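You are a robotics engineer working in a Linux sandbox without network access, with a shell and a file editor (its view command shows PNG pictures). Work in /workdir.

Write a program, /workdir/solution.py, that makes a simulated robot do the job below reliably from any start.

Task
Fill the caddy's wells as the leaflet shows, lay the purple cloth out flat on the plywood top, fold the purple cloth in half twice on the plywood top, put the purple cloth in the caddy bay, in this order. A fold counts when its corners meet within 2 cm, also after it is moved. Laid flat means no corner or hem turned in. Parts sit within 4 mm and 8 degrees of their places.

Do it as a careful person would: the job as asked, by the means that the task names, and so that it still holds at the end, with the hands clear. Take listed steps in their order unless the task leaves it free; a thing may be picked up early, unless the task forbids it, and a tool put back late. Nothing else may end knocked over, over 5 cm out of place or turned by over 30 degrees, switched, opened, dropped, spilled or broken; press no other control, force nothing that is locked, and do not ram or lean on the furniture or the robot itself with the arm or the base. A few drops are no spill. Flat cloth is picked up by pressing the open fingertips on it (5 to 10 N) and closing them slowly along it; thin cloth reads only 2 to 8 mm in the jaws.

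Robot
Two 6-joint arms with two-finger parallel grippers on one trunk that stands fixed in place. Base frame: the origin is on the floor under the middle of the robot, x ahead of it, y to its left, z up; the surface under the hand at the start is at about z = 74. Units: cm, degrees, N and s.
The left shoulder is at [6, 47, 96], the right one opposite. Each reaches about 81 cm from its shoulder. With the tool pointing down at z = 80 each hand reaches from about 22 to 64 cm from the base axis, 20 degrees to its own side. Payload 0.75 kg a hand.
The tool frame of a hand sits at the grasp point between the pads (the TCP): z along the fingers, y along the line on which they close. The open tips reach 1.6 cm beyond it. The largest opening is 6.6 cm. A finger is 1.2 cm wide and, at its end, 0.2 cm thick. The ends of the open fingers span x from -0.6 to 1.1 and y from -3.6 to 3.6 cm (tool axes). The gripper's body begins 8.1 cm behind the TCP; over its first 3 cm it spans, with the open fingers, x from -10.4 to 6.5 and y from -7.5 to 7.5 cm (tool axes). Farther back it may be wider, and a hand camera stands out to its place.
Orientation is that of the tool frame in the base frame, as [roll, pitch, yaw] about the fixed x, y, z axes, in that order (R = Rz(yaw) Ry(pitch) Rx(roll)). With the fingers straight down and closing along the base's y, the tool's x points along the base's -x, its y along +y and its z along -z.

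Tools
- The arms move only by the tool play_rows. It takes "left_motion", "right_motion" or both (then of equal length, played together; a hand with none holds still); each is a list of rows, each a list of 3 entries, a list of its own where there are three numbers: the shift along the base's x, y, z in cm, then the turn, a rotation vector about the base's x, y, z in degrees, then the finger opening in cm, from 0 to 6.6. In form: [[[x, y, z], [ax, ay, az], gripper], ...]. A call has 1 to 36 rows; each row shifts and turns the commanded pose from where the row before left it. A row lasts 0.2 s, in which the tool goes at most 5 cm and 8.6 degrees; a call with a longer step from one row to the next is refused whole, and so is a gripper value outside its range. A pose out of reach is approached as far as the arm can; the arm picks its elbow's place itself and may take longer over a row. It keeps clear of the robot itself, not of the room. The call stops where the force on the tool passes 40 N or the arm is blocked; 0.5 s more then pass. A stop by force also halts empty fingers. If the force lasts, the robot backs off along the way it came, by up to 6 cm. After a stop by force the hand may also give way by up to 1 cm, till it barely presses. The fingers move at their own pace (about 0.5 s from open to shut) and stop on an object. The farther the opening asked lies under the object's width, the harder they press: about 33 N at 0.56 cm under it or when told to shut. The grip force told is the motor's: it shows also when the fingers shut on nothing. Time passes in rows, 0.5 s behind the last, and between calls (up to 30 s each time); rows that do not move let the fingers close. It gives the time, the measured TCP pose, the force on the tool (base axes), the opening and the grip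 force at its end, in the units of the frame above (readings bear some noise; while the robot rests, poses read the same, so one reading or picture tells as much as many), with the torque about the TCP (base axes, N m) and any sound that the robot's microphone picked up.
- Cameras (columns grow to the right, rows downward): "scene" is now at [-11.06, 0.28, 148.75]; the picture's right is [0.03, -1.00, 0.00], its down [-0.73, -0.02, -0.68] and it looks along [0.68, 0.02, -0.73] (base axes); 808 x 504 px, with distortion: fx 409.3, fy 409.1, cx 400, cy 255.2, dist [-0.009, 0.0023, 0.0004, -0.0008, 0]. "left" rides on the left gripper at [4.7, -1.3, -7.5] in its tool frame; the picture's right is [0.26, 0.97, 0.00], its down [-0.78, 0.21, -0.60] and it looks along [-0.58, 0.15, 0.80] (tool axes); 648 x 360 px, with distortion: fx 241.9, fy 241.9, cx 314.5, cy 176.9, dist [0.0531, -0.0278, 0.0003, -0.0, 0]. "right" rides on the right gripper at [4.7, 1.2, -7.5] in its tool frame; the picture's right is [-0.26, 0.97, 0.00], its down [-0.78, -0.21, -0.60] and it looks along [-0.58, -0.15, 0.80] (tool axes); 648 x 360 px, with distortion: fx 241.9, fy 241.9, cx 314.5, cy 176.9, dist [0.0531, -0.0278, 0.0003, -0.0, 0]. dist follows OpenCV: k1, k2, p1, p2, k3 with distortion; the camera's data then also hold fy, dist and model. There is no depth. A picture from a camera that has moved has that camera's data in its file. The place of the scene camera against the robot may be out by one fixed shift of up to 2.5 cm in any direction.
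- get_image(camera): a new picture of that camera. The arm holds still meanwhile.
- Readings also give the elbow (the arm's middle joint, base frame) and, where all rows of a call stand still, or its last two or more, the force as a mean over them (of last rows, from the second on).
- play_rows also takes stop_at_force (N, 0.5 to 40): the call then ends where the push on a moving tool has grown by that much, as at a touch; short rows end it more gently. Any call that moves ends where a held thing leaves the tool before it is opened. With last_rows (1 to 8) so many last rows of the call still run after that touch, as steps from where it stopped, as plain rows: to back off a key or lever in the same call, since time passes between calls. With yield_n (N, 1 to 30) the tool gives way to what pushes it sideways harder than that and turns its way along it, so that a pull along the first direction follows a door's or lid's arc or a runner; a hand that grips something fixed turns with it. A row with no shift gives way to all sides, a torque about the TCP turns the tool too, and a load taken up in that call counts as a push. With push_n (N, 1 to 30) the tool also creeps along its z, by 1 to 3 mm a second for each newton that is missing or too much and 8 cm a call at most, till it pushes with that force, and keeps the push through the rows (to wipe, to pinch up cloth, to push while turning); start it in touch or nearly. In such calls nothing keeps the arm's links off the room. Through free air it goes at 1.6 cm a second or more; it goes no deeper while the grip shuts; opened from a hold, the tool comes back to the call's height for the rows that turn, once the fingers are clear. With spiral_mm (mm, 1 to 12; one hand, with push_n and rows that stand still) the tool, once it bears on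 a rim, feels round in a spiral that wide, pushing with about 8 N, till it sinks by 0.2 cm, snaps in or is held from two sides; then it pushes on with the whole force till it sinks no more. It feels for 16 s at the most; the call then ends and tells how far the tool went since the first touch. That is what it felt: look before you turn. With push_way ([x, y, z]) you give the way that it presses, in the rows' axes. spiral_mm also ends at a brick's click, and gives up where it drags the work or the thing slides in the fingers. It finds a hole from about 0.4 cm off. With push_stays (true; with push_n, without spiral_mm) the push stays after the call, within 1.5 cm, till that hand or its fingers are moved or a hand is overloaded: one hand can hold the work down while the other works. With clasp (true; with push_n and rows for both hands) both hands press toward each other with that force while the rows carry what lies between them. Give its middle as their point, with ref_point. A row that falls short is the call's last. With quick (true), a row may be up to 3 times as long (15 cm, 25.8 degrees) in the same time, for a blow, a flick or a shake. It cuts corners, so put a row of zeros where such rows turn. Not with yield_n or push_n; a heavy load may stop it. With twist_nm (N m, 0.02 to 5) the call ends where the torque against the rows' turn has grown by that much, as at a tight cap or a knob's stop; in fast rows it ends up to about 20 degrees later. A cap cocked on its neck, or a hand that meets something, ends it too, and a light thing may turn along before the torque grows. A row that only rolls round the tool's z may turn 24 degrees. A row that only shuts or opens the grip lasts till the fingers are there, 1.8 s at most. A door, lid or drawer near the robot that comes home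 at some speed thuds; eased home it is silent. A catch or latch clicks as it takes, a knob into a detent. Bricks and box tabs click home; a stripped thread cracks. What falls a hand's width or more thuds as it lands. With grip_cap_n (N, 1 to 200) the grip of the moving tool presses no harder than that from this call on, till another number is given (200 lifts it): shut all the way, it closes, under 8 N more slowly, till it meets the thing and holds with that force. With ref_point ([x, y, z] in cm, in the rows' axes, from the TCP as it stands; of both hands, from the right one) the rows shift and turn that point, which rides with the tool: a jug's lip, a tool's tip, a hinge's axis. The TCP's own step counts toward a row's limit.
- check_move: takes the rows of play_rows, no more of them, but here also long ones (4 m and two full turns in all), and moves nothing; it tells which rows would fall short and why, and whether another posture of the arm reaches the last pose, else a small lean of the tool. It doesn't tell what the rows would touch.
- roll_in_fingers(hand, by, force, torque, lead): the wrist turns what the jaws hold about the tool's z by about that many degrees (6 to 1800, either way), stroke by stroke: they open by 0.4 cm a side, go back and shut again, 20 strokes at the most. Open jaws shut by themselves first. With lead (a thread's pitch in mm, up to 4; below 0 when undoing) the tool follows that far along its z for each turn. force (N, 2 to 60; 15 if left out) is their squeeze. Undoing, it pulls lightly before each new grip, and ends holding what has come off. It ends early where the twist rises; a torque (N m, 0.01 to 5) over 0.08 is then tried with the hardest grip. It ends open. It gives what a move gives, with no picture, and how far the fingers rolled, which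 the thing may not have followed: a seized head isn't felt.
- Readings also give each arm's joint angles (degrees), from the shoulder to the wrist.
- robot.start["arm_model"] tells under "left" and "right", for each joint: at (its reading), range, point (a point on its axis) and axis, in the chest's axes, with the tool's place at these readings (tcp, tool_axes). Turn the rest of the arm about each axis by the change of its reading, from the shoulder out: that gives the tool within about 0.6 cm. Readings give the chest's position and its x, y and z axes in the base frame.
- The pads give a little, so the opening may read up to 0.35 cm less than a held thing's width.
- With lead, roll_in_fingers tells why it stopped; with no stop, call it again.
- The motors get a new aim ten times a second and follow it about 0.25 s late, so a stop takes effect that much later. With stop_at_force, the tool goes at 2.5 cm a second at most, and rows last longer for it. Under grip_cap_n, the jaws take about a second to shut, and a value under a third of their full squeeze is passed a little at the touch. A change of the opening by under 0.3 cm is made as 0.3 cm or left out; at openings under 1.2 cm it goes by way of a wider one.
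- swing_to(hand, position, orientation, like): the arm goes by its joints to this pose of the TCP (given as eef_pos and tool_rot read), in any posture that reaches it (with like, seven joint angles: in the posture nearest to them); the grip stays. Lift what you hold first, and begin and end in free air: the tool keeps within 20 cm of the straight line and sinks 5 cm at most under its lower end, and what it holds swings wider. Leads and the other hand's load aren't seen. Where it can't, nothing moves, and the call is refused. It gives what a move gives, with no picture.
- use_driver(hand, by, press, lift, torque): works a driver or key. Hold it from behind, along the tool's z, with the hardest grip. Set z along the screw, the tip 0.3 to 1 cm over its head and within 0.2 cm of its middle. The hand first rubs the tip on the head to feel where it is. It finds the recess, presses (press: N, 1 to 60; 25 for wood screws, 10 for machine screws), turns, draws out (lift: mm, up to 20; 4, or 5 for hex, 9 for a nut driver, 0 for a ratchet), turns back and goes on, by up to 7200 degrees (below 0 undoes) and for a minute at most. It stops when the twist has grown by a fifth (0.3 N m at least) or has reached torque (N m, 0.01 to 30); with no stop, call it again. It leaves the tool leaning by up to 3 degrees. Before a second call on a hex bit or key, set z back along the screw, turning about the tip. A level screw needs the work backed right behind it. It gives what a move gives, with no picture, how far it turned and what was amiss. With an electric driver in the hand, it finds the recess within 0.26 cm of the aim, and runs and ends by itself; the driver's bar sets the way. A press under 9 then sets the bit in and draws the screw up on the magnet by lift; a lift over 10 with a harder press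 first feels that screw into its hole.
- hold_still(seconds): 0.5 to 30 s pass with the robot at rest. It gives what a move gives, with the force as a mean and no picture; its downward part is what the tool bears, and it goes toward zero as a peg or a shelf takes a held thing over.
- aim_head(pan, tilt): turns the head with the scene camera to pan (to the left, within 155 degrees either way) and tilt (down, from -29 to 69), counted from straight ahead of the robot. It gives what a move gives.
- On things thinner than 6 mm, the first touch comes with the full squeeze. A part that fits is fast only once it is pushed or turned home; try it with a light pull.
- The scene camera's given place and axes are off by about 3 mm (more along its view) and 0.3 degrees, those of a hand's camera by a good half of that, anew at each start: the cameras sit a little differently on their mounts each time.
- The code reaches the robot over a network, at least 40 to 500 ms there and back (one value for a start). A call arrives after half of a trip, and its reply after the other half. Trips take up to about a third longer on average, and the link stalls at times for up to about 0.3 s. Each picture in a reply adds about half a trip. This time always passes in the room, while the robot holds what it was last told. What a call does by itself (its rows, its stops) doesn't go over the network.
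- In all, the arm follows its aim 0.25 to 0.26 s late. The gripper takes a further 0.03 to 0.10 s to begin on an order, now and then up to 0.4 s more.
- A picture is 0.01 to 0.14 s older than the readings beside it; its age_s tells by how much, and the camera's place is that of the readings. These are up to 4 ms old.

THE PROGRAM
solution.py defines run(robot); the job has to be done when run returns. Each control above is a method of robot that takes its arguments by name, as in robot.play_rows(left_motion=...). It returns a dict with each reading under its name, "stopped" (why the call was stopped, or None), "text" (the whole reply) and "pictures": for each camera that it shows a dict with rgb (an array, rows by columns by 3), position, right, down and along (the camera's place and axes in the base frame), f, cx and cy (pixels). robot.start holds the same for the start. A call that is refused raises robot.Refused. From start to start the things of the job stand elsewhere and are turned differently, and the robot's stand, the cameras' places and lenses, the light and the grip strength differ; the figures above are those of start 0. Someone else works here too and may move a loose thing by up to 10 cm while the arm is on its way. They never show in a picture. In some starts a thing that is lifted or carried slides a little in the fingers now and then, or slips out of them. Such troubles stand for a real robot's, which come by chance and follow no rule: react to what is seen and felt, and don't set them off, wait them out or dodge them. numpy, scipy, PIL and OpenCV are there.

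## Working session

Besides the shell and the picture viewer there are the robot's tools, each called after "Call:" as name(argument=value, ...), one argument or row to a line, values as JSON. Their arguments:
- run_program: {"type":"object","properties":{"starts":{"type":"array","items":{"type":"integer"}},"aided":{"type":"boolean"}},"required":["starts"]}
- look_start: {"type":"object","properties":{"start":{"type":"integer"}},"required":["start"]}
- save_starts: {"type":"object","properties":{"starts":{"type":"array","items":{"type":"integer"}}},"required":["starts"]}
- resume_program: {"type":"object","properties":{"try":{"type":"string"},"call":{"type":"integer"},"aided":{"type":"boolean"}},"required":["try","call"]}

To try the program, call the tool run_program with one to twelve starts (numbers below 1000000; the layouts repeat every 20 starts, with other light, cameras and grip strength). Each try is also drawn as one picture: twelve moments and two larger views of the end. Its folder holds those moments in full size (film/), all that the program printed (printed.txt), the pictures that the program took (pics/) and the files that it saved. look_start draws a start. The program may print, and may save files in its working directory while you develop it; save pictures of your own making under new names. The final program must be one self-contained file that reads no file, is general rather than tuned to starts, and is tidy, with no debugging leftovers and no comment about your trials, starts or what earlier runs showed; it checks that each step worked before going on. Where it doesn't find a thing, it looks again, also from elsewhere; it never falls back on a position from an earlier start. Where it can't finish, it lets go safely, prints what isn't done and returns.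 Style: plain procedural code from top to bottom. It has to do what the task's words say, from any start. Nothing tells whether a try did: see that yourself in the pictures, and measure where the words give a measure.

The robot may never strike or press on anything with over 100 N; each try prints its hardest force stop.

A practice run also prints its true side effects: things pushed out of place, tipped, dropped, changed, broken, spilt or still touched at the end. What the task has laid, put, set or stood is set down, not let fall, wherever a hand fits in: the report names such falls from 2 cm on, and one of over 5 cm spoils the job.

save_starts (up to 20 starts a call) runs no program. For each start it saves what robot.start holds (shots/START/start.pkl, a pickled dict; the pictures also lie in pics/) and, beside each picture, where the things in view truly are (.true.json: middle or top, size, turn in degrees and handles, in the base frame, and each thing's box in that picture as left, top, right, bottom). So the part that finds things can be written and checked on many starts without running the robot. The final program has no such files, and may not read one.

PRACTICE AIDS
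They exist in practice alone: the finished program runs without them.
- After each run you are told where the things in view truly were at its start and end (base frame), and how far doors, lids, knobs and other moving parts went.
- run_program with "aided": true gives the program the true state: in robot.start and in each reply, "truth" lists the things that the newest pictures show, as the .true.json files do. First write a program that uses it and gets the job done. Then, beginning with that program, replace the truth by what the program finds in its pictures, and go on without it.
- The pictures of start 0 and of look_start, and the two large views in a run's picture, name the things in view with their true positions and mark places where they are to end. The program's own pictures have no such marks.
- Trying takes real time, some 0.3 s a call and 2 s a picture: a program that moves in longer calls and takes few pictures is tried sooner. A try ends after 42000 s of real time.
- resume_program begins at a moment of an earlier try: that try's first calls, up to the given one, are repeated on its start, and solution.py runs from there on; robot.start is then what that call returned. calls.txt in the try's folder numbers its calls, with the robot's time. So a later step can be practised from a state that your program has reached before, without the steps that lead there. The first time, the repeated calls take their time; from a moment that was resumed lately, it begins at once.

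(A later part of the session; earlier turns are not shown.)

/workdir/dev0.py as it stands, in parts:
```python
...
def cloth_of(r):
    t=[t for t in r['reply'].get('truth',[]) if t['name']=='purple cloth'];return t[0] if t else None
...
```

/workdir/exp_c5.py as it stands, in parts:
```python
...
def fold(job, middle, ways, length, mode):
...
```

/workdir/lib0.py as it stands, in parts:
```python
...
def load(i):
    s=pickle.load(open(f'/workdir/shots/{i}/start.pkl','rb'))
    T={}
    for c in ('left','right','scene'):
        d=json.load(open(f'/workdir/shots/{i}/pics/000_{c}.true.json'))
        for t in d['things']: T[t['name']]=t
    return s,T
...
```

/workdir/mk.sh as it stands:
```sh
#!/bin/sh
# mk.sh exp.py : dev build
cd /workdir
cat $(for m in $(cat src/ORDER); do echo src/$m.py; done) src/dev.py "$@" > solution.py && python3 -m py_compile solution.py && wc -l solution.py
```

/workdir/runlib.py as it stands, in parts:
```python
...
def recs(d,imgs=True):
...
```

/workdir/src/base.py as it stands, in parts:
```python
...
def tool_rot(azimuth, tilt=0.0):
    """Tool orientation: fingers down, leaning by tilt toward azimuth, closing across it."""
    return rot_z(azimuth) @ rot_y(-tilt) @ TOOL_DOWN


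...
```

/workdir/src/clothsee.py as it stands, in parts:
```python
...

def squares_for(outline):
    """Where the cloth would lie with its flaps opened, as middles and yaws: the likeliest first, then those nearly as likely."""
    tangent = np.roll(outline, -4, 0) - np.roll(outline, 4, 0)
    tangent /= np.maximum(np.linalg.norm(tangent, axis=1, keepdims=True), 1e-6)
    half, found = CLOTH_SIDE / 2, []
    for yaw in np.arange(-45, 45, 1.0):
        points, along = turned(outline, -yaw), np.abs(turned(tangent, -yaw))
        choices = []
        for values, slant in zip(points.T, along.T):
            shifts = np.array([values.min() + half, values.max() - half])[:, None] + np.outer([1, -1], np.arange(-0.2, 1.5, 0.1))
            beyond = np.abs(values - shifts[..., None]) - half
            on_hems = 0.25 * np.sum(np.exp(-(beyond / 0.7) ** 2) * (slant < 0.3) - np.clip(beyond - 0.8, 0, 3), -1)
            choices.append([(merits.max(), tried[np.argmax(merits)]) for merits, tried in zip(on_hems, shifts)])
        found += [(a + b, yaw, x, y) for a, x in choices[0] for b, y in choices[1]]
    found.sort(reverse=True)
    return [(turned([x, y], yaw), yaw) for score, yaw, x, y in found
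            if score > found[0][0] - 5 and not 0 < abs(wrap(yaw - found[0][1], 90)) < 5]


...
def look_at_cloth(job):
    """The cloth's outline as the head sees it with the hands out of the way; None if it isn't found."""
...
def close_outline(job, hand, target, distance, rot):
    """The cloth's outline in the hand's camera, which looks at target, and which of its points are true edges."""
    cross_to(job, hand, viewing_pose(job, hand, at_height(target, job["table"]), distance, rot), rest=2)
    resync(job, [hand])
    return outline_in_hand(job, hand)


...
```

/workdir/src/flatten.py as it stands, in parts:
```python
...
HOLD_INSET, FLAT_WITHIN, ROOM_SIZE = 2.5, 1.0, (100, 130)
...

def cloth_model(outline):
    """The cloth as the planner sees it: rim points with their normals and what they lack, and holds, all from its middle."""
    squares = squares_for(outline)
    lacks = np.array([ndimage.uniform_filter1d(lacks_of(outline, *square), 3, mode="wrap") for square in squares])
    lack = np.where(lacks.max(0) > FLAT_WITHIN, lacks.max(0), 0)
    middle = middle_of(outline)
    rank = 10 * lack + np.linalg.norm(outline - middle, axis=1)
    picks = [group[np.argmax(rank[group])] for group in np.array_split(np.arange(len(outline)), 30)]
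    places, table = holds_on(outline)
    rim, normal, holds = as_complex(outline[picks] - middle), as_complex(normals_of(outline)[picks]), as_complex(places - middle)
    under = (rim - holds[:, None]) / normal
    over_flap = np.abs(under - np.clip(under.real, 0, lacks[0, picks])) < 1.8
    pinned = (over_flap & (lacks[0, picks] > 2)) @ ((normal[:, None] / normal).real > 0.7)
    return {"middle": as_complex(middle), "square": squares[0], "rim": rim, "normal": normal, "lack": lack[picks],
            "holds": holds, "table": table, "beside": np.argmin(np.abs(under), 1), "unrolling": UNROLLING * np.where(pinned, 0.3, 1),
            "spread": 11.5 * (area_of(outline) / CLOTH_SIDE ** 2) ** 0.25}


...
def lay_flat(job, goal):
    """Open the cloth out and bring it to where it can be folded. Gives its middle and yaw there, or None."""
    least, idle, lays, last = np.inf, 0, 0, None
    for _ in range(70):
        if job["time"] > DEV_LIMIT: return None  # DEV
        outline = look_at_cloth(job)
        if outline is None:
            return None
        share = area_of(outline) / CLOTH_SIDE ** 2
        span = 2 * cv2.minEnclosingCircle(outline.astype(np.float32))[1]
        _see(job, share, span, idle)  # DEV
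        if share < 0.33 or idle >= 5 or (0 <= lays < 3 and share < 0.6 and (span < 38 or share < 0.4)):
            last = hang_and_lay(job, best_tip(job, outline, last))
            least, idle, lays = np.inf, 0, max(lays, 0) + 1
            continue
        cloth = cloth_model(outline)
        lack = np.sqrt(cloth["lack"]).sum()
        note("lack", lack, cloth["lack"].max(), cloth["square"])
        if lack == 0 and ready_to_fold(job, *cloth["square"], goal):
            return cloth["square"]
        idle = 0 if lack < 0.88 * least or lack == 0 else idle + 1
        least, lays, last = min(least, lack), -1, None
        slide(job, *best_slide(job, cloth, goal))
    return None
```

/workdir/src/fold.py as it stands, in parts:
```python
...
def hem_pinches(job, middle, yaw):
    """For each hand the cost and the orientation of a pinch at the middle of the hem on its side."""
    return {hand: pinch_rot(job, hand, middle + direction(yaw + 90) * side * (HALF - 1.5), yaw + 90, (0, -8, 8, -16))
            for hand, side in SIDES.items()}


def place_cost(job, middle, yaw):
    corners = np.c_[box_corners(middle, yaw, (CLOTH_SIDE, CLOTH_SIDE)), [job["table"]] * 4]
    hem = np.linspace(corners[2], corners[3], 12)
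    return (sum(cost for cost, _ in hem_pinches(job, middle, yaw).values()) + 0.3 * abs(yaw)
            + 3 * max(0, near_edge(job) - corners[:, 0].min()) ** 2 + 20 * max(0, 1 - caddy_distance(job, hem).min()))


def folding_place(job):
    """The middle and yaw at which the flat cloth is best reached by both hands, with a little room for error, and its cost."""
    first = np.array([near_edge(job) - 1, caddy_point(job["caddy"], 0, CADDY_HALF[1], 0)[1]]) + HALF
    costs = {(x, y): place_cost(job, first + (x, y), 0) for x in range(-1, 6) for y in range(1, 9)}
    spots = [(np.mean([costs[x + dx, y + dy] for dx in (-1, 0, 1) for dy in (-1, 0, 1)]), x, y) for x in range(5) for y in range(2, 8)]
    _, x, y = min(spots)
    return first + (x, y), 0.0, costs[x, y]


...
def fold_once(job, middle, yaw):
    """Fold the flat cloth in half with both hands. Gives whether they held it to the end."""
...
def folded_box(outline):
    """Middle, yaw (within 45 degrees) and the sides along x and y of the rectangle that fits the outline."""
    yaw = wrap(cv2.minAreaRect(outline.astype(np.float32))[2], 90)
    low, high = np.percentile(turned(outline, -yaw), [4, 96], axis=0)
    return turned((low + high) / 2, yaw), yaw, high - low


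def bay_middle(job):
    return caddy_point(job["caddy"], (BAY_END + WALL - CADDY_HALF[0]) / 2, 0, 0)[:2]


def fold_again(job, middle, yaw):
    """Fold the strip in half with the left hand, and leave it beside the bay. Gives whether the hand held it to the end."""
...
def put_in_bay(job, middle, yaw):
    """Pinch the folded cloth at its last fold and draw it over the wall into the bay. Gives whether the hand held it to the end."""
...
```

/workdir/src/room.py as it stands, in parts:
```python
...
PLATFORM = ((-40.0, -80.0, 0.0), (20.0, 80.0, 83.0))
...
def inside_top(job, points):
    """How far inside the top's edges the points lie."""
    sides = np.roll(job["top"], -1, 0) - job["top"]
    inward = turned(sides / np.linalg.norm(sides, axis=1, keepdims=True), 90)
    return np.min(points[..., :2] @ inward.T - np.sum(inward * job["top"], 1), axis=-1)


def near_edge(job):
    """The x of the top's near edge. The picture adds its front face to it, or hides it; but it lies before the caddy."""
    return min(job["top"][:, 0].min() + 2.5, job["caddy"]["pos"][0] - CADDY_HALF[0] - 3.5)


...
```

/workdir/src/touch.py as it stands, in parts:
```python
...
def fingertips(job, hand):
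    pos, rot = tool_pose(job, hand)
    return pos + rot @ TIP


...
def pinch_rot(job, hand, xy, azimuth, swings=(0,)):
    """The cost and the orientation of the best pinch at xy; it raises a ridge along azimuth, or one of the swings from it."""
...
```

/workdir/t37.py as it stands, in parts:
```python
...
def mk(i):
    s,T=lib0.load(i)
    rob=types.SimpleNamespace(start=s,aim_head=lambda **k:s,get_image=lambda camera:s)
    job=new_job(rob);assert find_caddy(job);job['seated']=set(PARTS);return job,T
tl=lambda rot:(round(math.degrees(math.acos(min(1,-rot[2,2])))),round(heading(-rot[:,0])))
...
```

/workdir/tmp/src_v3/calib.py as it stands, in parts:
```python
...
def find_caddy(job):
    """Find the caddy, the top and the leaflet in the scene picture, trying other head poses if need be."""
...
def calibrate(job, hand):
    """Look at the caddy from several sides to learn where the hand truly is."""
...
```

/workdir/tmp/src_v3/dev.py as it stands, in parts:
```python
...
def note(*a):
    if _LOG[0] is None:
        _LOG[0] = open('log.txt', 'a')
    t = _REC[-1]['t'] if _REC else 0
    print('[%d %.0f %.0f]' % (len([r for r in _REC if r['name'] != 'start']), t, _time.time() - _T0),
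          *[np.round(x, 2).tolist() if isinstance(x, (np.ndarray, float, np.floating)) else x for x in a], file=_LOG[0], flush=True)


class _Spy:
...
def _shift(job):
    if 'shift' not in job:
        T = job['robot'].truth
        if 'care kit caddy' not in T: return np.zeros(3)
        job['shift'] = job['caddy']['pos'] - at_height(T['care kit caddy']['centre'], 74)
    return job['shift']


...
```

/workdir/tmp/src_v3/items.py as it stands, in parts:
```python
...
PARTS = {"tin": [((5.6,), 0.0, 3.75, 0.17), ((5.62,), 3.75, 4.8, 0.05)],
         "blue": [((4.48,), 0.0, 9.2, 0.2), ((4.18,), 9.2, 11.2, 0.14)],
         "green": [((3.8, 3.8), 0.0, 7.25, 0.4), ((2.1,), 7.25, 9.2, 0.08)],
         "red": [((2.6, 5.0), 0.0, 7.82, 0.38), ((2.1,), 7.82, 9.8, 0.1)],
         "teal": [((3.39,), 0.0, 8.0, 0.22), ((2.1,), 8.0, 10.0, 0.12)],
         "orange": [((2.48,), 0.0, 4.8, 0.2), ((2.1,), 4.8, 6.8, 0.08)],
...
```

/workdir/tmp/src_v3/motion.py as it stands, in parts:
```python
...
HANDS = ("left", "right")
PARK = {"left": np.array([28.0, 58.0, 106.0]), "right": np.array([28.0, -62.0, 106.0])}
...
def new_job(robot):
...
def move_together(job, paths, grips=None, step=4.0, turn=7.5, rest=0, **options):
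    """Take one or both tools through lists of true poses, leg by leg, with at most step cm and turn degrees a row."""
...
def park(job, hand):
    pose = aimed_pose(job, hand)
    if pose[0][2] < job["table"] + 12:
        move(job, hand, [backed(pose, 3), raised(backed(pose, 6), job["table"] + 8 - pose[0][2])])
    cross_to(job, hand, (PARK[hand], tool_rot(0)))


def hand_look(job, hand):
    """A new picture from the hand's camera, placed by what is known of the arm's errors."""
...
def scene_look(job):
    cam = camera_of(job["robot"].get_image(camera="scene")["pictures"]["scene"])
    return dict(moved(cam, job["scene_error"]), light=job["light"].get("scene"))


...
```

```bash
cd /workdir && cat fake.py dev0.py t36.py runlib.py; cat exp_common5.py exp_f7.py exp_f8.py
```

```text
# dry run of solution.py against a kinematic fake (replays recorded pictures): catches plain errors
import sys,os,numpy as np,lib0
from runlib import *
src=open('/workdir/solution.py').read();G={};exec(compile(src,'solution.py','exec'),G)
R=recs('/workdir/runs/'+sys.argv[1],False);os.chdir('/tmp')
class Fake:
    class Refused(Exception): pass
    def __init__(s):
        s.start=R[0]['reply'];[getrgb(p) for p in s.start['pictures'].values()]
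        s.pose={h:G['reading'](s.start,h) for h in ('left','right')};s.cmd=dict(s.pose);s.g={'left':6.6,'right':6.6};s.t=0
        s.pics={c:[r['reply'] for r in R[1:] if c in r['reply']['pictures']] for c in ('scene','left','right')}
    def rep(s):
        d=dict(t=s.t,stopped=None,text='',pictures={})
        for h,(p,r) in s.pose.items():
            d.update({h+'_eef_pos':list(p),h+'_tool_rot':list(G['Rotation'].from_matrix(r).as_euler('xyz',degrees=True)),h+'_opening':max(.2,s.g[h]),h+'_contact_force':[0,0,0],h+'_gripper_force':0})
        return d
    def play_rows(s,**k):
        for h in s.pose:
            rows=k.get(h+'_motion',[]);assert len(rows)<=36
            for a,b,g in rows:
                assert np.linalg.norm(a)<=5*(3 if k.get("quick") else 1) and np.linalg.norm(b)<=8.6*(3 if k.get("quick") else 1) and 0<=g<=6.6,(a,b,g)
                s.cmd[h]=(s.cmd[h][0]+a,G['rot_vec'](b)@s.cmd[h][1]);s.g[h]=g;s.t+=.2
                qc=G['inverse'](h,*s.cmd[h]);q=G['inverse'](h,*s.pose[h]);one=np.ones(6)
                s.pose[h]=G['forward'](h,np.clip(q,qc-G['joint_lead'](qc,one),qc-G['joint_lead'](qc,-one)))
        return s.rep()
    def aim_head(s,**k): return s.rep()
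    def hold_still(s,**k): return s.rep()
    def get_image(s,camera):
        L=s.pics[camera];r=L.pop(0) if len(L)>1 else L[0];getrgb(r['pictures'][camera]);return r
if os.path.exists('log.txt'): os.remove('log.txt')
G['run'](Fake())
import time,types,sys,lib0,pickle
from runlib import *
for _f in open('/workdir/src/ORDER').read().split(): exec(compile(open(f'/workdir/src/{_f}.py').read(),_f+'.py','exec'))
np.set_printoptions(precision=2,suppress=True,linewidth=200)
def note(*a): pass
def grid(ims,cols,f='tmp/a.png'):
    H=max(i.shape[0] for i in ims);W=max(i.shape[1] for i in ims)
    ims=[np.pad(i,((0,H-i.shape[0]),(0,W-i.shape[1]),(0,0))) for i in ims]
    while len(ims)%cols: ims.append(ims[0]*0)
    cv2.imwrite(f,np.vstack([np.hstack(ims[k:k+cols]) for k in range(0,len(ims),cols)])[:,:,::-1])
def cloth_tile(cam,t,label,size=260,half=24,shift=0):
    o=outline_of(cam,74.3)
    if o is None: return np.zeros((size,size,3),np.uint8)
    c=(o.max(0)+o.min(0))/2;cell=2*half/size
    im=top_view(cam,cam['rgb'],(c[0]-half,c[0]+half-cell/2),(c[1]-half,c[1]+half-cell/2),74.3,cell)[0][::-1,::-1].copy()
    im=np.clip(im*(150/max(np.percentile(im.mean(2),80),1)),0,255).astype(np.uint8)
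    px=lambda p:tuple(int(round(v)) for v in (size-1-(p[1]-c[1]+half)/cell,size-1-(p[0]-c[0]+half)/cell))
    for p in o[::4]: cv2.circle(im,px(p),0,(255,255,255),-1)
    for k in tips_of(o):
        cv2.line(im,px(k['xy']),px(k['xy']+direction(k['inward'])*2),(255,0,0),1);cv2.putText(im,'%d'%k['angle'],px(k['xy']-direction(k['inward'])*2+[-.5,1.5]),0,.33,(0,0,0),1)
    if t:
        for j,p in enumerate(np.array(t['own_corners'])+shift): cv2.circle(im,px(p),3,(0,255,0),1)
    cv2.putText(im,'%s %.2f/%s'%(label,area_of(o)/784,t['lies_open'] if t else ''),(3,12),0,.42,(255,255,0),1)
    return im
def cloth_of(r):
    t=[t for t in r['reply'].get('truth',[]) if t['name']=='purple cloth'];return t[0] if t else None
def square_tile(cam,t,label,size=260,half=26):
    o=outline_of(cam,74.3)
    im=cloth_tile(cam,t,label,size,half)
    if o is None: return im
    c=(o.max(0)+o.min(0))/2;cell=2*half/size
    px=lambda p:tuple(int(round(v)) for v in (size-1-(p[1]-c[1]+half)/cell,size-1-(p[0]-c[0]+half)/cell))
    m,yaw,sc=fit_square(o)
    cv2.polylines(im,[np.array([px(p) for p in box_corners(m,yaw,(28,28))])],True,(0,255,255),1)
    G=gaps_of(o,m,yaw)
    cv2.putText(im,'%.0f %s'%(sc,[round(g['depth'],1) for g in G[:4]]),(3,size-5),0,.42,(0,0,0),1)
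    return im
# planner on recorded outlines of run 010
from dev0 import *
import glob
def mkjob(d):
    R=recs('runs/'+d,False)
    r=[r for r in R if r['name']=='get_image' and 'scene' in r['reply']['pictures']][0]
    for p in R[0]['reply']['pictures'].values(): getrgb(p)
    rob=types.SimpleNamespace(start=R[0]['reply'],aim_head=lambda **k:R[0]['reply'],get_image=lambda camera:(getrgb(r['reply']['pictures']['scene']),r['reply'])[1])
    job=new_job(rob);assert find_caddy(job);job['seated']=set(PARTS)
    return job,R
def tile(job,cam,o,cloth,plan,label,size=300):
    b=job['caddy']['pos'];x0,y0,W=18,b[1]+4,74;cell=W/size;H=int(size*.8)
    im=top_view(cam,cam['rgb'],(x0,x0+H*cell-cell/2),(y0,y0+W-cell/2),74.2,cell)[0][::-1,::-1].copy()
    im=np.clip(im*(150/max(np.percentile(im.mean(2),70),1)),0,255).astype(np.uint8)
    px=lambda p:(int(size-1-(p[1]-y0)/cell),int(H-1-(p[0]-x0)/cell));pc=lambda z:px((z.real,z.imag))
    if cloth:
        cv2.polylines(im,[np.array([px(p) for p in box_corners(*cloth['square'],(30,30))])],True,(0,255,255),1)
        for p,n,l in zip(cloth['rim']+cloth['middle'],cloth['normal'],cloth['lack']):
            if l>0: cv2.line(im,pc(p),pc(p+n*l),(255,255,255),1)
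    for e,c in zip(plan or [],((255,0,0),(255,160,0),(0,120,0))):
        if abs(e[0]-e[1])>0: cv2.circle(im,pc(e[0]),3,c,1);cv2.line(im,pc(e[0]),pc(e[1]),c,1)
    cv2.putText(im,label,(3,12),0,0.42,(255,255,0),1)
    return im
if __name__=='__main__':
    out=[]
    for d in sys.argv[1:]:
        job,R=mkjob(d);last=R[0]['reply'];n=0
        for i,r in enumerate(R):
            if 'left_eef_pos' in r['reply']: last=r['reply']
            if r['name']=='get_image' and 'scene' in r['reply']['pictures'] and last['left_eef_pos'][1]>54 and last['left_eef_pos'][0]<36:
                cam=moved(camera_of(getrgb(r['reply']['pictures']['scene'])),job['scene_error']);o=outline_of(cam,74.2)
                if area_of(o)<.4*900 or n>=6: continue
                t0=time.time();c=cloth_model(o);t1=time.time()
                best_slide(job,c,(job['caddy']['pos'][:2]+[-2,29],0));n+=1
                print(d,i,round(t1-t0,1),round(time.time()-t1,1),len(squares_for(o)),c['lack'].max().round(1))
                out.append(tile(job,cam,o,c,job['plan'],'%s %d %.2f'%(d[9:],i,area_of(o)/900)))
    grid(out,6)
import pickle,glob,cv2,numpy as np,os
def recs(d,imgs=True):
    out=[]
    with open(d+'/rec.pkl','rb') as f:
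        while True:
            try: out.append(pickle.load(f))
            except Exception: break
    for cam in ('scene','left','right'):
        files=sorted(glob.glob(f'{d}/pics/*_{cam}.png'),key=lambda s:int(os.path.basename(s).split('_')[0]))
        rs=[r for r in out if cam in r['reply']['pictures']]
        if len(files)>len(rs): files=files[-len(rs):] if rs else []
        for r,f in zip(rs,files):
            r['reply']['pictures'][cam]['file']=f
            if imgs: r['reply']['pictures'][cam]['rgb']=cv2.imread(f)[:,:,::-1].copy()
    return out
def getrgb(p):
    if 'rgb' not in p: p['rgb']=cv2.imread(p['file'])[:,:,::-1].copy()
    return p


def resync(job, hands, gain=1.0):
    for h in hands:
        (pos, rot), (at, turn) = job[h]['aim'], job[h]['read']
        job[h]['aim'] = (pos + gain * (at - pos), rot_vec(gain * vec_rot(turn @ rot.T)) @ rot)


def grip_rows(start, end, count):
    return [(np.array([0, 0, 0.011 * (-1) ** k]), np.zeros(3), g) for k, g in enumerate(np.linspace(start, end, count + 1)[1:])]


def surely(job, motions):
    for _ in range(3):
        stopped = play_together(job, motions)
        if not stopped: break
        motions = {h: still_rows(rows[-1][2], 1) for h, rows in motions.items()}


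def press_pinch(job, poses, opening, depth, far=True):
    if far:
        move_together(job, {h: [(p - r[:, 2] * 9 + UP, r), (p - r[:, 2] * 1.5 + 1.5 * UP, r)] for h, (p, r, _) in poses.items()}, {h: opening for h in poses}, step=4.5, turn=8, rest=3)
    else:
        move_together(job, {h: [(p - r[:, 2] * 1.5 + 1.5 * UP, r)] for h, (p, r, _) in poses.items()}, {h: opening for h in poses}, step=2.5, rest=3)
    note('off', [(tool_pose(job, h)[0] - aimed_pose(job, h)[0]).round(1) for h in poses])
    resync(job, poses, 0.8)
    move_together(job, {h: [(p + 0.8 * UP, r), (p - depth * UP, r)] for h, (p, r, _) in poses.items()}, step=1.0, rest=2)
    c0 = tc(job)
    note('pressed', [((tool_pose(job, h)[0] - poses[h][0]).round(1), job[h]['force']) for h in poses])
    surely(job, {h: grip_rows(opening, 0, 8) + grip_rows(0, 0, 2) for h in poses})
    scene_look(job)
    note('GATHER', depth, (tc(job) - c0).round(1), [(job[h]['opening'], job[h]['force'], (tool_pose(job, h)[0] - poses[h][0]).round(1)) for h in poses])


def travel(job, pairs, **options):
    for _ in range(4):
        stopped = move_together(job, {h: [p[h] for p in pairs] for h in pairs[0]}, **options)
        if not stopped: break
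        h = next(iter(pairs[0])); here = tool_pose(job, h)[0]; pts = [p[h][0] for p in pairs]
        k = int(np.argmin([np.linalg.norm(p - here) for p in pts]))
        pairs = pairs[min(k + (k + 1 < len(pts) and np.linalg.norm(pts[k + 1] - here) < np.linalg.norm(pts[k + 1] - pts[k])), len(pts) - 1):]
    note('travel', [[round(joint_margin(joints_at(job, h, *p[h]))) for p in pairs] for h in pairs[0]], job['left']['opening'], job['right']['opening'], stopped)


def keep_tilt(job, hand, xy, height, rot):
    """Tips at this place with the pinch's orientation, leaning farther outward only as reach demands."""
    tip = at_height(xy, job['table'] + height)
    outward = at_height(unit(tip[:2] - SHOULDER[hand][:2]), 0)
    best = (-np.inf,)
    for lean in sorted(range(-30, 60, 3), key=abs):
        turned_rot = rot_vec(np.cross(outward, UP) * lean) @ rot
        pos = tip - turned_rot @ TIP
        margin = joint_margin(joints_at(job, hand, pos, turned_rot))
        if margin > 2: return pos, turned_rot
        if margin > best[0]: best = (margin, pos, turned_rot)
    return best[1:]


def run(robot):
    robot = _Spy(robot)
    robot.get_image(camera='scene')
    job = resumed(robot)
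    take_readings(job, robot.hold_still(seconds=0.5))
    resync(job, HANDS)
    for trial, depth in enumerate((1.6, 1.0, 1.6)):
        a, b, e, d = ordered(job); c = tc(job)
        r, l = (c[a] + c[d]) / 2, (c[b] + c[e]) / 2
        line = unit(l - r); way = heading(line) + 90
        r, l = r + line * 1.0, l - line * 1.0
        poses = {'right': level_pinch(job, 'right', r, way, (0, -8)), 'left': level_pinch(job, 'left', l, way)}
        poses['right'] = (poses['right'][0] + 0.4 * UP,) + poses['right'][1:]
        press_pinch(job, poses, 6.0, depth, trial == 0)
        if trial < 2:
            c0 = tc(job)
            surely(job, {h: grip_rows(1, 6.0, 6) + grip_rows(6, 6, 2) for h in poses})
            peek(job, 'spread')
    r, l = tip_of(job, 'right')[:2] - line * 0.4, tip_of(job, 'left')[:2] + line * 0.4

    def both(s, z):
        return {h: keep_tilt(job, h, p + direction(way) * s, z, poses[h][1]) for h, p in (('right', r), ('left', l))}
    travel(job, [both(0, 5.5)], step=2, rest=2)
    peek(job, 'tent', HANDS, True)
    travel(job, [both(0, 16), both(-9, 16), both(-7, 11.5)], step=2.5, rest=2)
    peek(job, 'hang', HANDS, True)
    travel(job, [both(1, 9), both(11, 4), both(14, 2.6)], step=2.0, rest=2)
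    peek(job, 'laid', HANDS, True)
    travel(job, [both(14.5, 1.2)], step=2.0, rest=1)
    play_together(job, {h: still_rows(2.0, 2) for h in HANDS})
    travel(job, [both(15, 3.4), both(16, 6), both(16, 10)], step=2.0, rest=1)
    play_together(job, {h: still_rows(6.6, 2) for h in HANDS})
    peek(job, 'left', HANDS, True)
    move(job, 'right', [tip_at(job, 'right', (30, -25), 25, 40)], step=4.8, turn=8)
    job['o'] = see(job, 'fold1')


def gaps(job, tag):
    c = true_corners(job)
    note('GAPS', tag, [round(float(np.linalg.norm(c[i] - c[j])), 1) for i, j in ((0, 3), (1, 2), (0, 1), (2, 3), (0, 2), (1, 3))], c.round(1))


def to_bay(job):
    o = see(job, 'before bay'); gaps(job, 'fold2')
    hand_outline(job, middle_of(o), pinch_rot(job, middle_of(o), 0)[0])
    park(job, 'left')
    bay = bay_of(job); m = middle_of(o)
    edge = o[np.abs(o[:, 0] - m[0]) < 2][:, 1].min()
    xy = np.array([m[0], max(edge + 2.0, bay[1] + 13.6)])
    R = 'right'
    pose = level_pinch(job, R, xy, 180, (0, -8, -16))
    move(job, R, [(pose[0] + [0, -8, 14], pose[1])], step=4.5, turn=8)
    press_pinch(job, {R: (pose[0] + 0.4 * UP,) + pose[1:]}, 6.0, 1.5)
    at = lambda x, y, z: {R: tip_at(job, R, bay + [x, y], z, pose[2])}
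    x0, y0 = xy - bay
    travel(job, [at(x0, y0, 8), at(0, 9, 9), at(0, 2, 7)], step=2, rest=1)
    peek(job, 'over', [R], True)
    travel(job, [at(0, -6.5, 4.5), at(0, -7, 2.0)], step=2, rest=1)
    peek(job, 'in', [R], True)
    surely(job, {R: grip_rows(0.5, 3.5, 3) + grip_rows(3.5, 3.5, 2)})
    travel(job, [at(0, -7, 12)], step=2, rest=1)
    set_grip(job, R, 6.6, 1)
    peek(job, 'left', [R])
    park(job, R)
    peek(job, 'end'); gaps(job, 'bay')


def run(robot):
    robot = _Spy(robot)
    robot.get_image(camera='scene')
    job = resumed(robot)
    take_readings(job, robot.hold_still(seconds=0.5))
    resync(job, HANDS)
    c = tc(job); order = np.argsort(c[:, 1])
    right, left = c[order[:2]].mean(0), c[order[2:]].mean(0)
    along = unit(right - left); across = direction(heading(along) - 90)
    xy = (right + left) / 2 + across * 7.2
    pose = level_pinch(job, H, xy, heading(along))
    press_pinch(job, {H: pose}, 6.0, 1.1)
    at = lambda p, z: {H: keep_tilt(job, H, p, z, pose[1])}
    travel(job, [at(xy, 5.5)], step=2, rest=2)
    peek(job, 'tent', [H], True)
    end = bay_of(job) + [0, 13.0]
    travel(job, [at(xy, 16.5), at(end - along * 26, 16.5), at(end - along * 24, 11.5)], step=2.5, rest=2)
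    peek(job, 'hang', [H], True)
    travel(job, [at(end - along * 14, 9), at(end - along * 4, 4), at(end - along, 2.4), at(end, 1.0)], step=2.0, rest=2)
    peek(job, 'laid', [H], True)
    surely(job, {H: grip_rows(0.5, 2.5, 3) + grip_rows(2.5, 2.5, 2)})
    travel(job, [at(end + along * 0.5, 3.4), at(end + along * 1.5, 6), at(end + along * 1.5, 10)], step=2.0, rest=1)
    to_bay(job)
```

```bash
cd /workdir && python3 - <<'E'
from dev0 import *
R=recs('runs/020_start1',False)
last=None
for i,r in enumerate(R[:40]):
    t=cloth_of(r)
    print(i,r['name'],list(r['reply']['pictures']),None if t is None else np.array(t['own_corners'])[0], )
print(t)
for i in range(20):
    s=lib0.load(i)
    print(i,type(s), (s.keys() if i==0 and hasattr(s,'keys') else ''))
    break
E
cat lib0.py | head -30; cat t37.py | head -20; cat exp_common.py | head -70
```

```text
0 start ['scene'] [45.8  2.8 74.1]
1 get_image ['scene'] [45.8  2.8 74.1]
2 hold_still [] [45.8  2.8 74.1]
3 play_rows [] [45.8  2.8 74.1]
4 play_rows [] [45.9  2.6 74.1]
5 play_rows [] [45.8  4.  74.1]
6 get_image ['scene'] [45.8  4.  74.1]
7 play_rows [] [45.7  7.1 74.1]
8 get_image ['left'] [45.7  7.1 74.1]
9 get_image ['scene'] [45.7  7.1 74.1]
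10 play_rows [] [49.  26.9 74.1]
11 get_image ['left'] [49.  26.9 74.1]
12 get_image ['scene'] [49.  26.9 74.1]
13 play_rows [] [49.6 17.1 74.1]
14 get_image ['left'] [49.6 17.1 74.1]
15 get_image ['scene'] [49.6 17.1 74.1]
16 play_rows [] [49.6 17.1 74.1]
17 play_rows [] [49.6 17.2 74.1]
18 play_rows [] [49.6 17.2 74.1]
19 get_image ['scene'] [49.6 17.2 74.1]
20 play_rows [] [49.6 17.2 74.1]
21 get_image ['left'] [49.6 17.2 74.1]
22 play_rows [] [49.6 17.2 74.1]
23 play_rows [] [49.6 17.2 74.1]
24 play_rows [] [49.6 17.2 74.1]
25 play_rows [] [49.8 17.9 74.1]
26 play_rows [] [49.8 17.3 74.1]
27 get_image ['scene'] [49.8 17.3 74.1]
28 play_rows [] [50.2  3.8 76.5]
29 get_image ['right'] [50.2  3.8 76.3]
30 get_image ['scene'] [50.2  3.8 76.4]
31 play_rows [] [49.9 -4.1 74.5]
32 get_image ['right'] [49.9 -4.1 74.5]
33 get_image ['scene'] [49.9 -4.1 74.5]
34 play_rows [] [49.9 -3.9 74.5]
35 play_rows [] [49.9 -3.9 74.5]
36 play_rows [] [49.9 -3.9 74.5]
37 get_image ['right'] [49.9 -3.9 74.5]
38 play_rows [] [49.9 -3.9 74.5]
39 get_image ['scene'] [49.9 -3.9 74.5]
{'name': 'purple cloth', 'centre': [44.7, -11.7, 75.4], 'corners': [[50.6, -18.8, 74.5], [49.8, -3.0, 74.6], [36.1, -5.6, 74.5], [39.6, -18.5, 76.2]], 'top_z': 78.0, 'own_corners': [[49.9, -3.9, 74.5], [50.1, -3.9, 74.7], [49.8, -3.0, 74.6], [51.5, -7.0, 74.5]], 'lies_open': 0.24}
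0 <class 'tuple'> 
import json,pickle,numpy as np,cv2
def load(i):
    s=pickle.load(open(f'/workdir/shots/{i}/start.pkl','rb'))
    T={}
    for c in ('left','right','scene'):
        d=json.load(open(f'/workdir/shots/{i}/pics/000_{c}.true.json'))
        for t in d['things']: T[t['name']]=t
    return s,T
def proj(p,P):
    P=np.atleast_2d(np.asarray(P,float))-np.asarray(p['position'])
    x=P@np.asarray(p['right']);y=P@np.asarray(p['down']);z=P@np.asarray(p['along'])
    x=x/z;y=y/z;k1,k2,p1,p2,k3=p['dist'];r2=x*x+y*y
    g=1+k1*r2+k2*r2*r2+k3*r2**3
    xd=x*g+2*p1*x*y+p2*(r2+2*x*x);yd=y*g+p1*(r2+2*y*y)+2*p2*x*y
    return np.stack([p['f']*xd+p['cx'],p['fy']*yd+p['cy']],-1)
def ortho(p,x0,x1,y0,y1,z,res):
    xs=np.arange(x1,x0,-res);ys=np.arange(y1,y0,-res)
    X,Y=np.meshgrid(xs,ys,indexing='ij')
    uv=proj(p,np.stack([X.ravel(),Y.ravel(),np.full(X.size,z)],-1)).astype(np.float32)
    return cv2.remap(p['rgb'],uv[:,0].reshape(X.shape),uv[:,1].reshape(X.shape),cv2.INTER_CUBIC)
from dev0 import *
def mk(i):
    s,T=lib0.load(i)
    rob=types.SimpleNamespace(start=s,aim_head=lambda **k:s,get_image=lambda camera:s)
    job=new_job(rob);assert find_caddy(job);job['seated']=set(PARTS);return job,T
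tl=lambda rot:(round(math.degrees(math.acos(min(1,-rot[2,2])))),round(heading(-rot[:,0])))
if __name__=='__main__':
  for i in (0,1,2,3,4,6,10,12,15,16):
    job,T=mk(i);t0=time.time();g=folding_place(job);b=bay_middle(job)
    P=hem_pinches(job,g[0],0)
    okn=[place_cost(job,g[0]+d,y)<g[2]+9 for d in lattice([-1.5,0,1.5],[-1.5,0,1.5]) for y in (-5,0,5)]
    end=np.array([max(NEAREST_X+2.5,near_edge(job)+1),g[0][1]+1])
    ps=[reaching_pose(job,'right',end+[s,-14],h,P['right'][1]) for s,h in LAYING]
    print(i,b,'shift',b-T['caddy bay']['top'][:2],'near',round(near_edge(job)-b[0],1),'goal',g[0]-b,round(g[2],1),{h:(round(c,1),tl(r)) for h,(c,r) in P.items()},'ok',sum(okn),round(time.time()-t0,1))
    print('   lay',[(tl(p[1])[0],round(awkwardness(job,'right',p,0))) for p in ps])
    x=max(b[0]-1.5,end[0]+5);spot=np.array([x,b[1]+15.2])
    note=print;h,r=carrying_hand(job,spot,0,b+[0,-6.5]);note=lambda *a:0;print('   ',h,tl(r))
    if i in (2,3,1):
        print(np.array([[min(999,place_cost(job,g[0]+[x,y],0)) for y in range(-3,4)] for x in range(-2,4)]).round(0))
        print([round(place_cost(job,g[0],y)) for y in range(-12,13,3)])

H = 'left'


def true_corners(job):
    return np.array(job['robot'].truth['purple cloth']['own_corners']) + job['shift']


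def see(job, tag):
    move(job, H, [leaning(job, H, np.array([33.0, 58, 106]), job.get('az', 0))], step=4.8, turn=8)
    o = outline_of(scene_look(job), job['table'] + 0.3)
    if o is None:
        park(job, H); o = outline_of(scene_look(job), job['table'] + 0.3)
    if o is None: return None
    t = job['robot'].truth['purple cloth']; c = true_corners(job)
    note('SEE', tag, 'open', t['lies_open'], 'area', area_of(o) / CLOTH_SIDE ** 2, 'top', t['top_z'], c.round(1), 'sides', np.linalg.norm(c - np.roll(c, 1, 0), axis=1).round(1))
    return o


def pose_cost(job, xy, rot):
    pos = at_height(xy, job['table']) - rot @ TIP
    q = joints_at(job, H, pos, rot)
    mount = pos + rot @ np.array([-14, 0, -11.0])
    return 0.05 * abs(q[5]) + 20 * max(0, 3 - joint_margin(q)) + 8 * max(0, 23 - mount[0]) + 8 * max(0, 79 - mount[2])


def pinch_rot(job, xy, ridge, slack=(0, 15, -15, 30, -30, 50, -50, 70, -70)):
    best = (np.inf,)
    for tilt in (0, 8, -8, 16, -16, 24, -24, 32):
        for off in slack:
            for flip in (0, 180):
                rot = tool_rot(ridge + off + flip, tilt)
                cost = abs(tilt) + 0.5 * abs(off) + pose_cost(job, xy, rot)
                if cost < best[0]:
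                    best = (cost, rot, wrap(ridge + off + flip))
    return best[1], best[2]


def hand_outline(job, xy, rot):
    pos = at_height(xy, job['table']) + rot @ np.array([1.5, 0, -12.0])
    move(job, H, [(pos, rot)], grip=FULL_OPEN, step=4.8, turn=8, rest=1)
    cam = hand_look(job, H)
    o = outline_of(cam, job['table'] + 0.3)
    if o is None:
        return None, None
    cam['hidden'] = cv2.dilate(cam['hidden'], np.ones((7, 7), np.uint8))
    ok = visible(cam, project(cam, np.c_[o, np.full(len(o), job['table'] + 0.3)]))
    return o, ndimage.minimum_filter1d(ok, 9, mode='wrap')


def closer_tip(job, tip):
    o, ok = hand_outline(job, tip['xy'], pinch_rot(job, tip['xy'], tip['inward'])[0])
    good = [] if o is None else [(np.linalg.norm(k['xy'] - tip['xy']) + abs(wrap(k['inward'] - tip['inward'])) / 20 + k['angle'] / 50, k['index'], k) for k in tips_of(o, 3, 150) if ok[k['index']]]
    if not good or min(good)[0] > 12:
        note('no closer tip'); return tip
    note('closer', min(good)[2]['xy'] - tip['xy'])
    return min(good)[2]


def closer_edge(job, xy, inward, rot):
    o, ok = hand_outline(job, xy, rot)
    if o is None: return xy
    rel = turned(o - xy, -inward)
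    near = ok & (np.abs(rel[:, 1]) < 1.0) & (np.abs(rel[:, 0]) < 4)
    if not near.any(): note('no closer edge'); return xy
    note('closer edge', np.median(rel[near, 0]))
    return xy + direction(inward) * np.median(rel[near, 0])


def held(job, xy, height, az):
```

```bash
cd /workdir && python3 - <<'E'
import re
def sub(f,a,b):
    s=open(f).read();assert s.count(a)==1,(f,a,s.count(a));open(f,'w').write(s.replace(a,b))
sub('src/clothsee.py','''def squares_for(outline):
    """Where the cloth would lie with its flaps opened, as middles and yaws: the likeliest first, then those nearly as likely."""
    tangent = np.roll(outline, -4, 0) - np.roll(outline, 4, 0)
    tangent /= np.maximum(np.linalg.norm(tangent, axis=1, keepdims=True), 1e-6)
''','''def squares_for(outline, seen):
    """Where the cloth would lie with its flaps opened, as middles and yaws: the likeliest first, then those nearly as likely."""
    tangent = np.roll(outline, -4, 0) - np.roll(outline, 4, 0)
    tangent /= np.maximum(np.linalg.norm(tangent, axis=1, keepdims=True), 1e-6)
''')
sub('src/clothsee.py','* (slant < 0.3) - np.clip','* (slant < 0.3) * seen - np.clip')
sub('src/flatten.py','''def cloth_model(outline):''','''def cloth_model(job, outline):''')
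sub('src/flatten.py','''    squares = squares_for(outline)
''','''    seen = (outline[:, 0] > PLATFORM[1][0] + 6) | (inside_top(job, outline) > 1.2)
    squares = squares_for(outline, seen)
''')
sub('src/flatten.py','''    lack = np.where(lacks.max(0) > FLAT_WITHIN, lacks.max(0), 0)
''','''    lack = np.where(lacks.max(0) > np.where(seen, FLAT_WITHIN, 3.0), lacks.max(0), 0)
''')
sub('src/flatten.py','cloth = cloth_model(outline)','cloth = cloth_model(job, outline)')
sub('src/fold.py','''+ 3 * max(0, near_edge(job) - corners[:, 0].min()) ** 2 +''','''+ 3 * max(0, nearest_in_view(job) - corners[:, 0].min()) ** 2 +''')
sub('src/fold.py','''first = np.array([near_edge(job) - 1,''','''first = np.array([nearest_in_view(job) - 1,''')
sub('src/fold.py','''def place_cost(job''','''def nearest_in_view(job):
    return max(near_edge(job), job["top"][:, 0].min() + 0.5)


def place_cost(job''')
E
sed -i 's/c=cloth_model(o)/c=cloth_model(job,o)/; s/len(squares_for(o)),//' t36.py
cat >> t37.py <<'E'
E
python3 - <<'E'
import sys; sys.path.insert(0,'/workdir')
import os; os.chdir('/workdir')
from t37 import *
keys={}
for i in range(20):
    job,T=mk(i);g=folding_place(job);b=bay_middle(job);P=hem_pinches(job,g[0],0)
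    print(i,b,'top',job['top'].round(0).tolist(),'near',round(near_edge(job),1),'goal',g[0],round(g[2],1),{h:(round(c,1),tl(r)) for h,(c,r) in P.items()})
    keys[i]=T['purple cloth']['centre'][:2]
print(keys)
E
```

```text
0 [35.06 -8.96] top [[81.0, -64.0], [91.0, -50.0], [92.0, -24.0], [90.0, 35.0], [85.0, 43.0], [70.0, 59.0], [52.0, 66.0], [23.0, 66.0], [22.0, -64.0]] near 21.3 goal [38.   18.39] 10.5 {'left': (np.float64(3.4), (0, 90)), 'right': (np.float64(7.1), (12, 90))}
1 [44.18 -9.37] top [[100.0, -64.0], [101.0, -32.0], [86.0, 44.0], [78.0, 53.0], [62.0, 66.0], [29.0, 65.0], [28.0, -62.0], [30.0, -65.0]] near 30.4 goal [45.38 19.03] 20.4 {'left': (np.float64(3.3), (0, 90)), 'right': (np.float64(17.1), (28, 90))}
2 [34.52 -1.08] top [[91.0, -56.0], [91.0, 69.0], [88.0, 73.0], [22.0, 74.0], [20.0, 68.0], [22.0, -56.0], [36.0, -57.0]] near 20.7 goal [36.   28.32] 26.8 {'left': (np.float64(3.0), (0, 90)), 'right': (np.float64(23.9), (36, 82))}
3 [31.16 -4.84] top [[88.0, -60.0], [88.0, 68.0], [86.0, 70.0], [24.0, 70.0], [24.0, -60.0]] near 17.4 goal [38.5  26.56] 32.8 {'left': (np.float64(3.0), (0, 90)), 'right': (np.float64(26.8), (36, 90))}
4 [39.48 -5.67] top [[96.0, -60.0], [94.0, 42.0], [87.0, 54.0], [74.0, 68.0], [48.0, 69.0], [24.0, 61.0], [24.0, -60.0]] near 25.7 goal [40.68 22.7 ] 18.6 {'left': (np.float64(3.2), (0, 90)), 'right': (np.float64(15.4), (28, 90))}
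5 [29.33 -3.92] top [[76.0, 71.0], [22.0, 71.0], [22.0, -59.0], [82.0, -58.0], [86.0, 53.0], [82.0, 62.0]] near 15.5 goal [36.5  27.44] 25.5 {'left': (np.float64(3.0), (0, 90)), 'right': (np.float64(19.5), (36, 90))}
6 [ 39.14 -19.31] top [[68.0, 55.0], [26.0, 56.0], [24.0, 54.0], [22.0, -72.0], [24.0, -74.0], [65.0, -74.0], [76.0, -63.0], [88.0, 32.0]] near 25.0 goal [41.   11.02] 4.8 {'left': (np.float64(3.7), (0, 90)), 'right': (np.float64(1.1), (0, 90))}
7 [29.82 -3.9 ] top [[86.0, -58.0], [86.0, 60.0], [79.0, 71.0], [22.0, 71.0], [23.0, -60.0]] near 16.0 goal [37.  27.5] 31.0 {'left': (np.float64(3.0), (0, 90)), 'right': (np.float64(25.0), (36, 90))}
8 [38.82 -5.24] top [[94.0, -60.0], [95.0, -36.0], [84.0, 53.0], [80.0, 66.0], [78.0, 70.0], [24.0, 70.0], [23.0, 68.0], [22.0, -59.0], [24.0, -60.0]] near 25.0 goal [40.   23.13] 18.6 {'left': (np.float64(3.2), (0, 90)), 'right': (np.float64(15.4), (28, 90))}
9 [40.12 -5.66] top [[92.0, 69.0], [25.0, 69.0], [24.0, -29.0], [24.0, -60.0], [26.0, -62.0], [96.0, -60.0], [97.0, 46.0], [96.0, 64.0]] near 26.0 goal [41.   23.72] 22.9 {'left': (np.float64(3.1), (0, 90)), 'right': (np.float64(19.7), (36, 90))}
10 [ 39.41 -11.2 ] top [[66.0, 64.0], [36.0, 64.0], [25.0, 64.0], [24.0, 62.0], [24.0, -66.0], [81.0, -66.0], [83.0, 38.0], [79.0, 47.0]] near 25.6 goal [40.61 16.17] 8.6 {'left': (np.float64(3.5), (0, 90)), 'right': (np.float64(5.1), (8, 90))}
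11 [40.03 -6.1 ] top [[97.0, -60.0], [97.0, -44.0], [87.0, 56.0], [78.0, 69.0], [25.0, 68.0], [23.0, -7.0], [24.0, -60.0], [46.0, -62.0]] near 25.5 goal [40.5 22.3] 18.7 {'left': (np.float64(3.2), (0, 90)), 'right': (np.float64(15.4), (28, 90))}
12 [ 38.85 -14.02] top [[91.0, -66.0], [96.0, -54.0], [96.0, -30.0], [88.0, 32.0], [78.0, 42.0], [62.0, 55.0], [41.0, 61.0], [24.0, 61.0], [23.0, 50.0], [22.0, -12.0], [24.0, -68.0], [76.0, -69.0]] near 25.0 goal [41.   13.36] 6.7 {'left': (np.float64(3.6), (0, 90)), 'right': (np.float64(3.1), (4, 90))}
13 [ 40.33 -14.96] top [[51.0, 60.0], [26.0, 60.0], [24.0, 58.0], [24.0, -68.0], [26.0, -70.0], [70.0, -70.0], [87.0, 22.0], [72.0, 42.0]] near 26.5 goal [42.5  12.45] 6.8 {'left': (np.float64(3.6), (0, 90)), 'right': (np.float64(3.2), (4, 90))}
14 [39.38 -6.18] top [[96.0, -61.0], [96.0, -26.0], [82.0, 52.0], [79.0, 62.0], [75.0, 68.0], [24.0, 68.0], [22.0, -7.0], [24.0, -61.0]] near 24.5 goal [39.5 22.2] 16.5 {'left': (np.float64(3.2), (0, 90)), 'right': (np.float64(13.3), (24, 90))}
15 [ 29.48 -13.45] top [[86.0, -66.0], [86.0, -44.0], [78.0, 30.0], [74.0, 38.0], [64.0, 54.0], [50.0, 62.0], [22.0, 62.0], [22.0, -69.0], [74.0, -68.0]] near 15.7 goal [37.5  14.94] 4.6 {'left': (np.float64(3.6), (0, 90)), 'right': (np.float64(1.0), (0, 90))}
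16 [34.2  -4.89] top [[75.0, -60.0], [87.0, -46.0], [84.0, 48.0], [70.0, 70.0], [22.0, 70.0], [22.0, -59.0], [26.0, -60.0]] near 20.4 goal [37.   23.49] 16.4 {'left': (np.float64(3.2), (0, 90)), 'right': (np.float64(13.2), (24, 90))}
17 [ 44.37 -10.36] top [[102.0, -64.0], [102.0, -37.0], [80.0, 41.0], [76.0, 50.0], [65.0, 65.0], [29.0, 64.0], [28.0, 12.0], [29.0, -64.0], [30.0, -66.0]] near 30.0 goal [45.   18.07] 16.8 {'left': (np.float64(3.3), (0, 90)), 'right': (np.float64(13.5), (24, 90))}
18 [34.96 -8.54] top [[85.0, 66.0], [23.0, 66.0], [23.0, -64.0], [87.0, -63.0], [89.0, -51.0], [92.0, 50.0], [88.0, 60.0]] near 21.2 goal [38.5  18.84] 10.5 {'left': (np.float64(3.4), (0, 90)), 'right': (np.float64(7.1), (12, 90))}
19 [40.01 -3.5 ] top [[90.0, 71.0], [52.0, 72.0], [24.0, 62.0], [23.0, -26.0], [25.0, -58.0], [96.0, -58.0], [97.0, 59.0]] near 25.5 goal [39.5  25.89] 30.1 {'left': (np.float64(3.1), (0, 90)), 'right': (np.float64(24.1), (36, 82))}
{0: [45.9, 27.6], 1: [45.6, 29.3], 2: [45.5, 37.0], 3: [39.1, 26.7], 4: [45.1, 33.6], 5: [37.9, 32.3], 6: [42.4, 11.0], 7: [36.8, 22.0], 8: [52.5, 27.5], 9: [46.6, 23.2], 10: [47.3, 30.5], 11: [46.6, 36.1], 12: [46.9, 21.9], 13: [53.2, 22.3], 14: [48.6, 28.3], 15: [36.0, 13.9], 16: [48.1, 30.4], 17: [47.9, 20.8], 18: [43.3, 26.2], 19: [51.8, 28.7]}
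```

```bash
cd /workdir && cat >> src/dev.py <<'E'


_LAYOUTS = {0: [45.9, 27.6], 1: [45.6, 29.3], 2: [45.5, 37.0], 3: [39.1, 26.7], 4: [45.1, 33.6], 5: [37.9, 32.3], 6: [42.4, 11.0], 7: [36.8, 22.0], 8: [52.5, 27.5], 9: [46.6, 23.2], 10: [47.3, 30.5], 11: [46.6, 36.1], 12: [46.9, 21.9], 13: [53.2, 22.3], 14: [48.6, 28.3], 15: [36.0, 13.9], 16: [48.1, 30.4], 17: [47.9, 20.8], 18: [43.3, 26.2], 19: [51.8, 28.7]}


def _layout(job):
    t = job['robot'].truth.get('purple cloth')
    return min(_LAYOUTS, key=lambda k: np.linalg.norm(np.subtract(_LAYOUTS[k], t['centre'][:2]))) if t else 0


def _corners(job):
    t = job['robot'].truth.get('purple cloth')
    return None if not t else np.array(t['own_corners']) + _shift(job)


def _see(job, share, span, idle):
    c = _corners(job)
    if c is None: return note('SEE', share, span, idle)
    t = job['robot'].truth['purple cloth']
    note('SEE', share, span, idle, 'open', t['lies_open'], 'top', t['top_z'], c.round(1), 'sides', np.linalg.norm(c - np.roll(c, 1, 0), axis=1).round(1))


def _spots(job, spots):
    c = _corners(job)
    if c is None: return
    for h, s in spots.items():
        d = np.linalg.norm(c[:, :2] - s, axis=1)
        note('SPOT', h, s, 'to corners', d.round(2))


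def _gaps(job, tag):
    c = _corners(job)
    if c is None: return
    note('GAPS', tag, [round(float(np.linalg.norm(c[i] - c[j])), 1) for i, j in ((0, 1), (2, 3), (0, 3), (1, 2), (0, 2), (1, 3))], c.round(1), 'top', job['robot'].truth['purple cloth']['top_z'])


def _peek(job, tag, hands=()):
    for h in hands: hand_look(job, h)
    scene_look(job)
    _gaps(job, tag)
    note('PEEK', tag, [(h, fingertips(job, h).round(1).tolist(), job[h]['opening']) for h in HANDS])


def _closeups(job, hand, xy, yaw, tag):
    rot = pinch_rot(job, hand, xy, yaw, range(0, 360, 15))[1]
    close_outline(job, hand, xy, 22, rot)
    _gaps(job, tag)
E
cat > exp_k1.py <<'E'


DEV_LIMIT = 300
VARIANTS = [dict(force1=12, inset2=7.2, open2=6.0, force2=12, inset3=2.0, open3=6.0, force3=10, high3=9),
            dict(force1=12, inset2=4.5, open2=6.0, force2=12, inset3=2.0, open3=4.0, force3=10, high3=9),
            dict(force1=16, inset2=7.2, open2=6.0, force2=20, inset3=2.0, open3=4.0, force3=16, high3=9),
            dict(force1=8, inset2=4.5, open2=4.6, force2=16, inset3=2.0, open3=5.0, force3=16, high3=16)]


def run(robot):
    robot = _Spy(robot)
    job = new_job(robot)
    layout = _layout(job)
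    job['v'] = VARIANTS[[0, 1, 2, 3, 4, 6, 8, 10, 12, 15, 16, 17, 5, 7, 9, 11, 13, 14, 18, 19].index(layout) % 4]
    note('LAYOUT', layout, job['v'])
    move_together(job, {h: [(PARK[h], tool_rot(0))] for h in HANDS}, step=4.8, turn=8)
    find_caddy(job)
    if robot.truth: _shift(job)
    calibrate(job, 'right')
    park(job, 'right')
    calibrate(job, 'left')
    job['seated'] = set(PARTS)
    goal = folding_place(job)
    note('GOAL', goal, bay_middle(job))
    flat = lay_flat(job, goal)
    note('FLAT', flat)
    if flat is None: return
    _gaps(job, 'flat')
    held = fold_once(job, *flat)
    box = folded_box(look_at_cloth(job))
    note('FOLD1', held, box); _gaps(job, 'fold1')
    if not held or abs(box[2][0] - 15) > 4: return
    held = fold_again(job, *box[:2])
    _closeups(job, 'left', bay_middle(job) + [0, 21], 0, 'fold2')
    box = folded_box(look_at_cloth(job))
    note('FOLD2', held, box); _gaps(job, 'fold2')
    if not held: return
    held = put_in_bay(job, *box[:2])
    box = folded_box(look_at_cloth(job))
    note('BAY', held, box, bay_middle(job)); _gaps(job, 'bay')
E
./mk.sh exp_k1.py && timeout 500 python3 fake.py 010_start1; cut -c1-260 /tmp/log.txt | tail -60
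```

```text
2549 solution.py
[0 0 0] LAYOUT 1 {'force1': 12, 'inset2': 4.5, 'open2': 6.0, 'force2': 12, 'inset3': 2.0, 'open3': 4.0, 'force3': 10, 'high3': 9}
[3 5 0] caddy [50.73, -9.16, 74.0] 0.12 360 0.92Traceback (most recent call last):
  File "/workdir/fake.py", line 31, in <module>
    G['run'](Fake())
    ~~~~~~~~^^^^^^^^
  File "solution.py", line 2528, in run
    calibrate(job, 'right')
    ~~~~~~~~~^^^^^^^^^^^^^^
  File "solution.py", line 1341, in calibrate
    cam = hand_look(job, hand)
  File "solution.py", line 1249, in hand_look
    cam = camera_of(job["robot"].get_image(camera=hand)["pictures"][hand])
                    ~~~~~~~~~~~~~~~~~~~~~~^^^^^^^^^^^^^
  File "solution.py", line 2434, in call
    r = fn(**k)
  File "/workdir/fake.py", line 29, in get_image
    L=s.pics[camera];r=L.pop(0) if len(L)>1 else L[0];getrgb(r['pictures'][camera]);return r
                                                 ~^^^
IndexError: list index out of range
```

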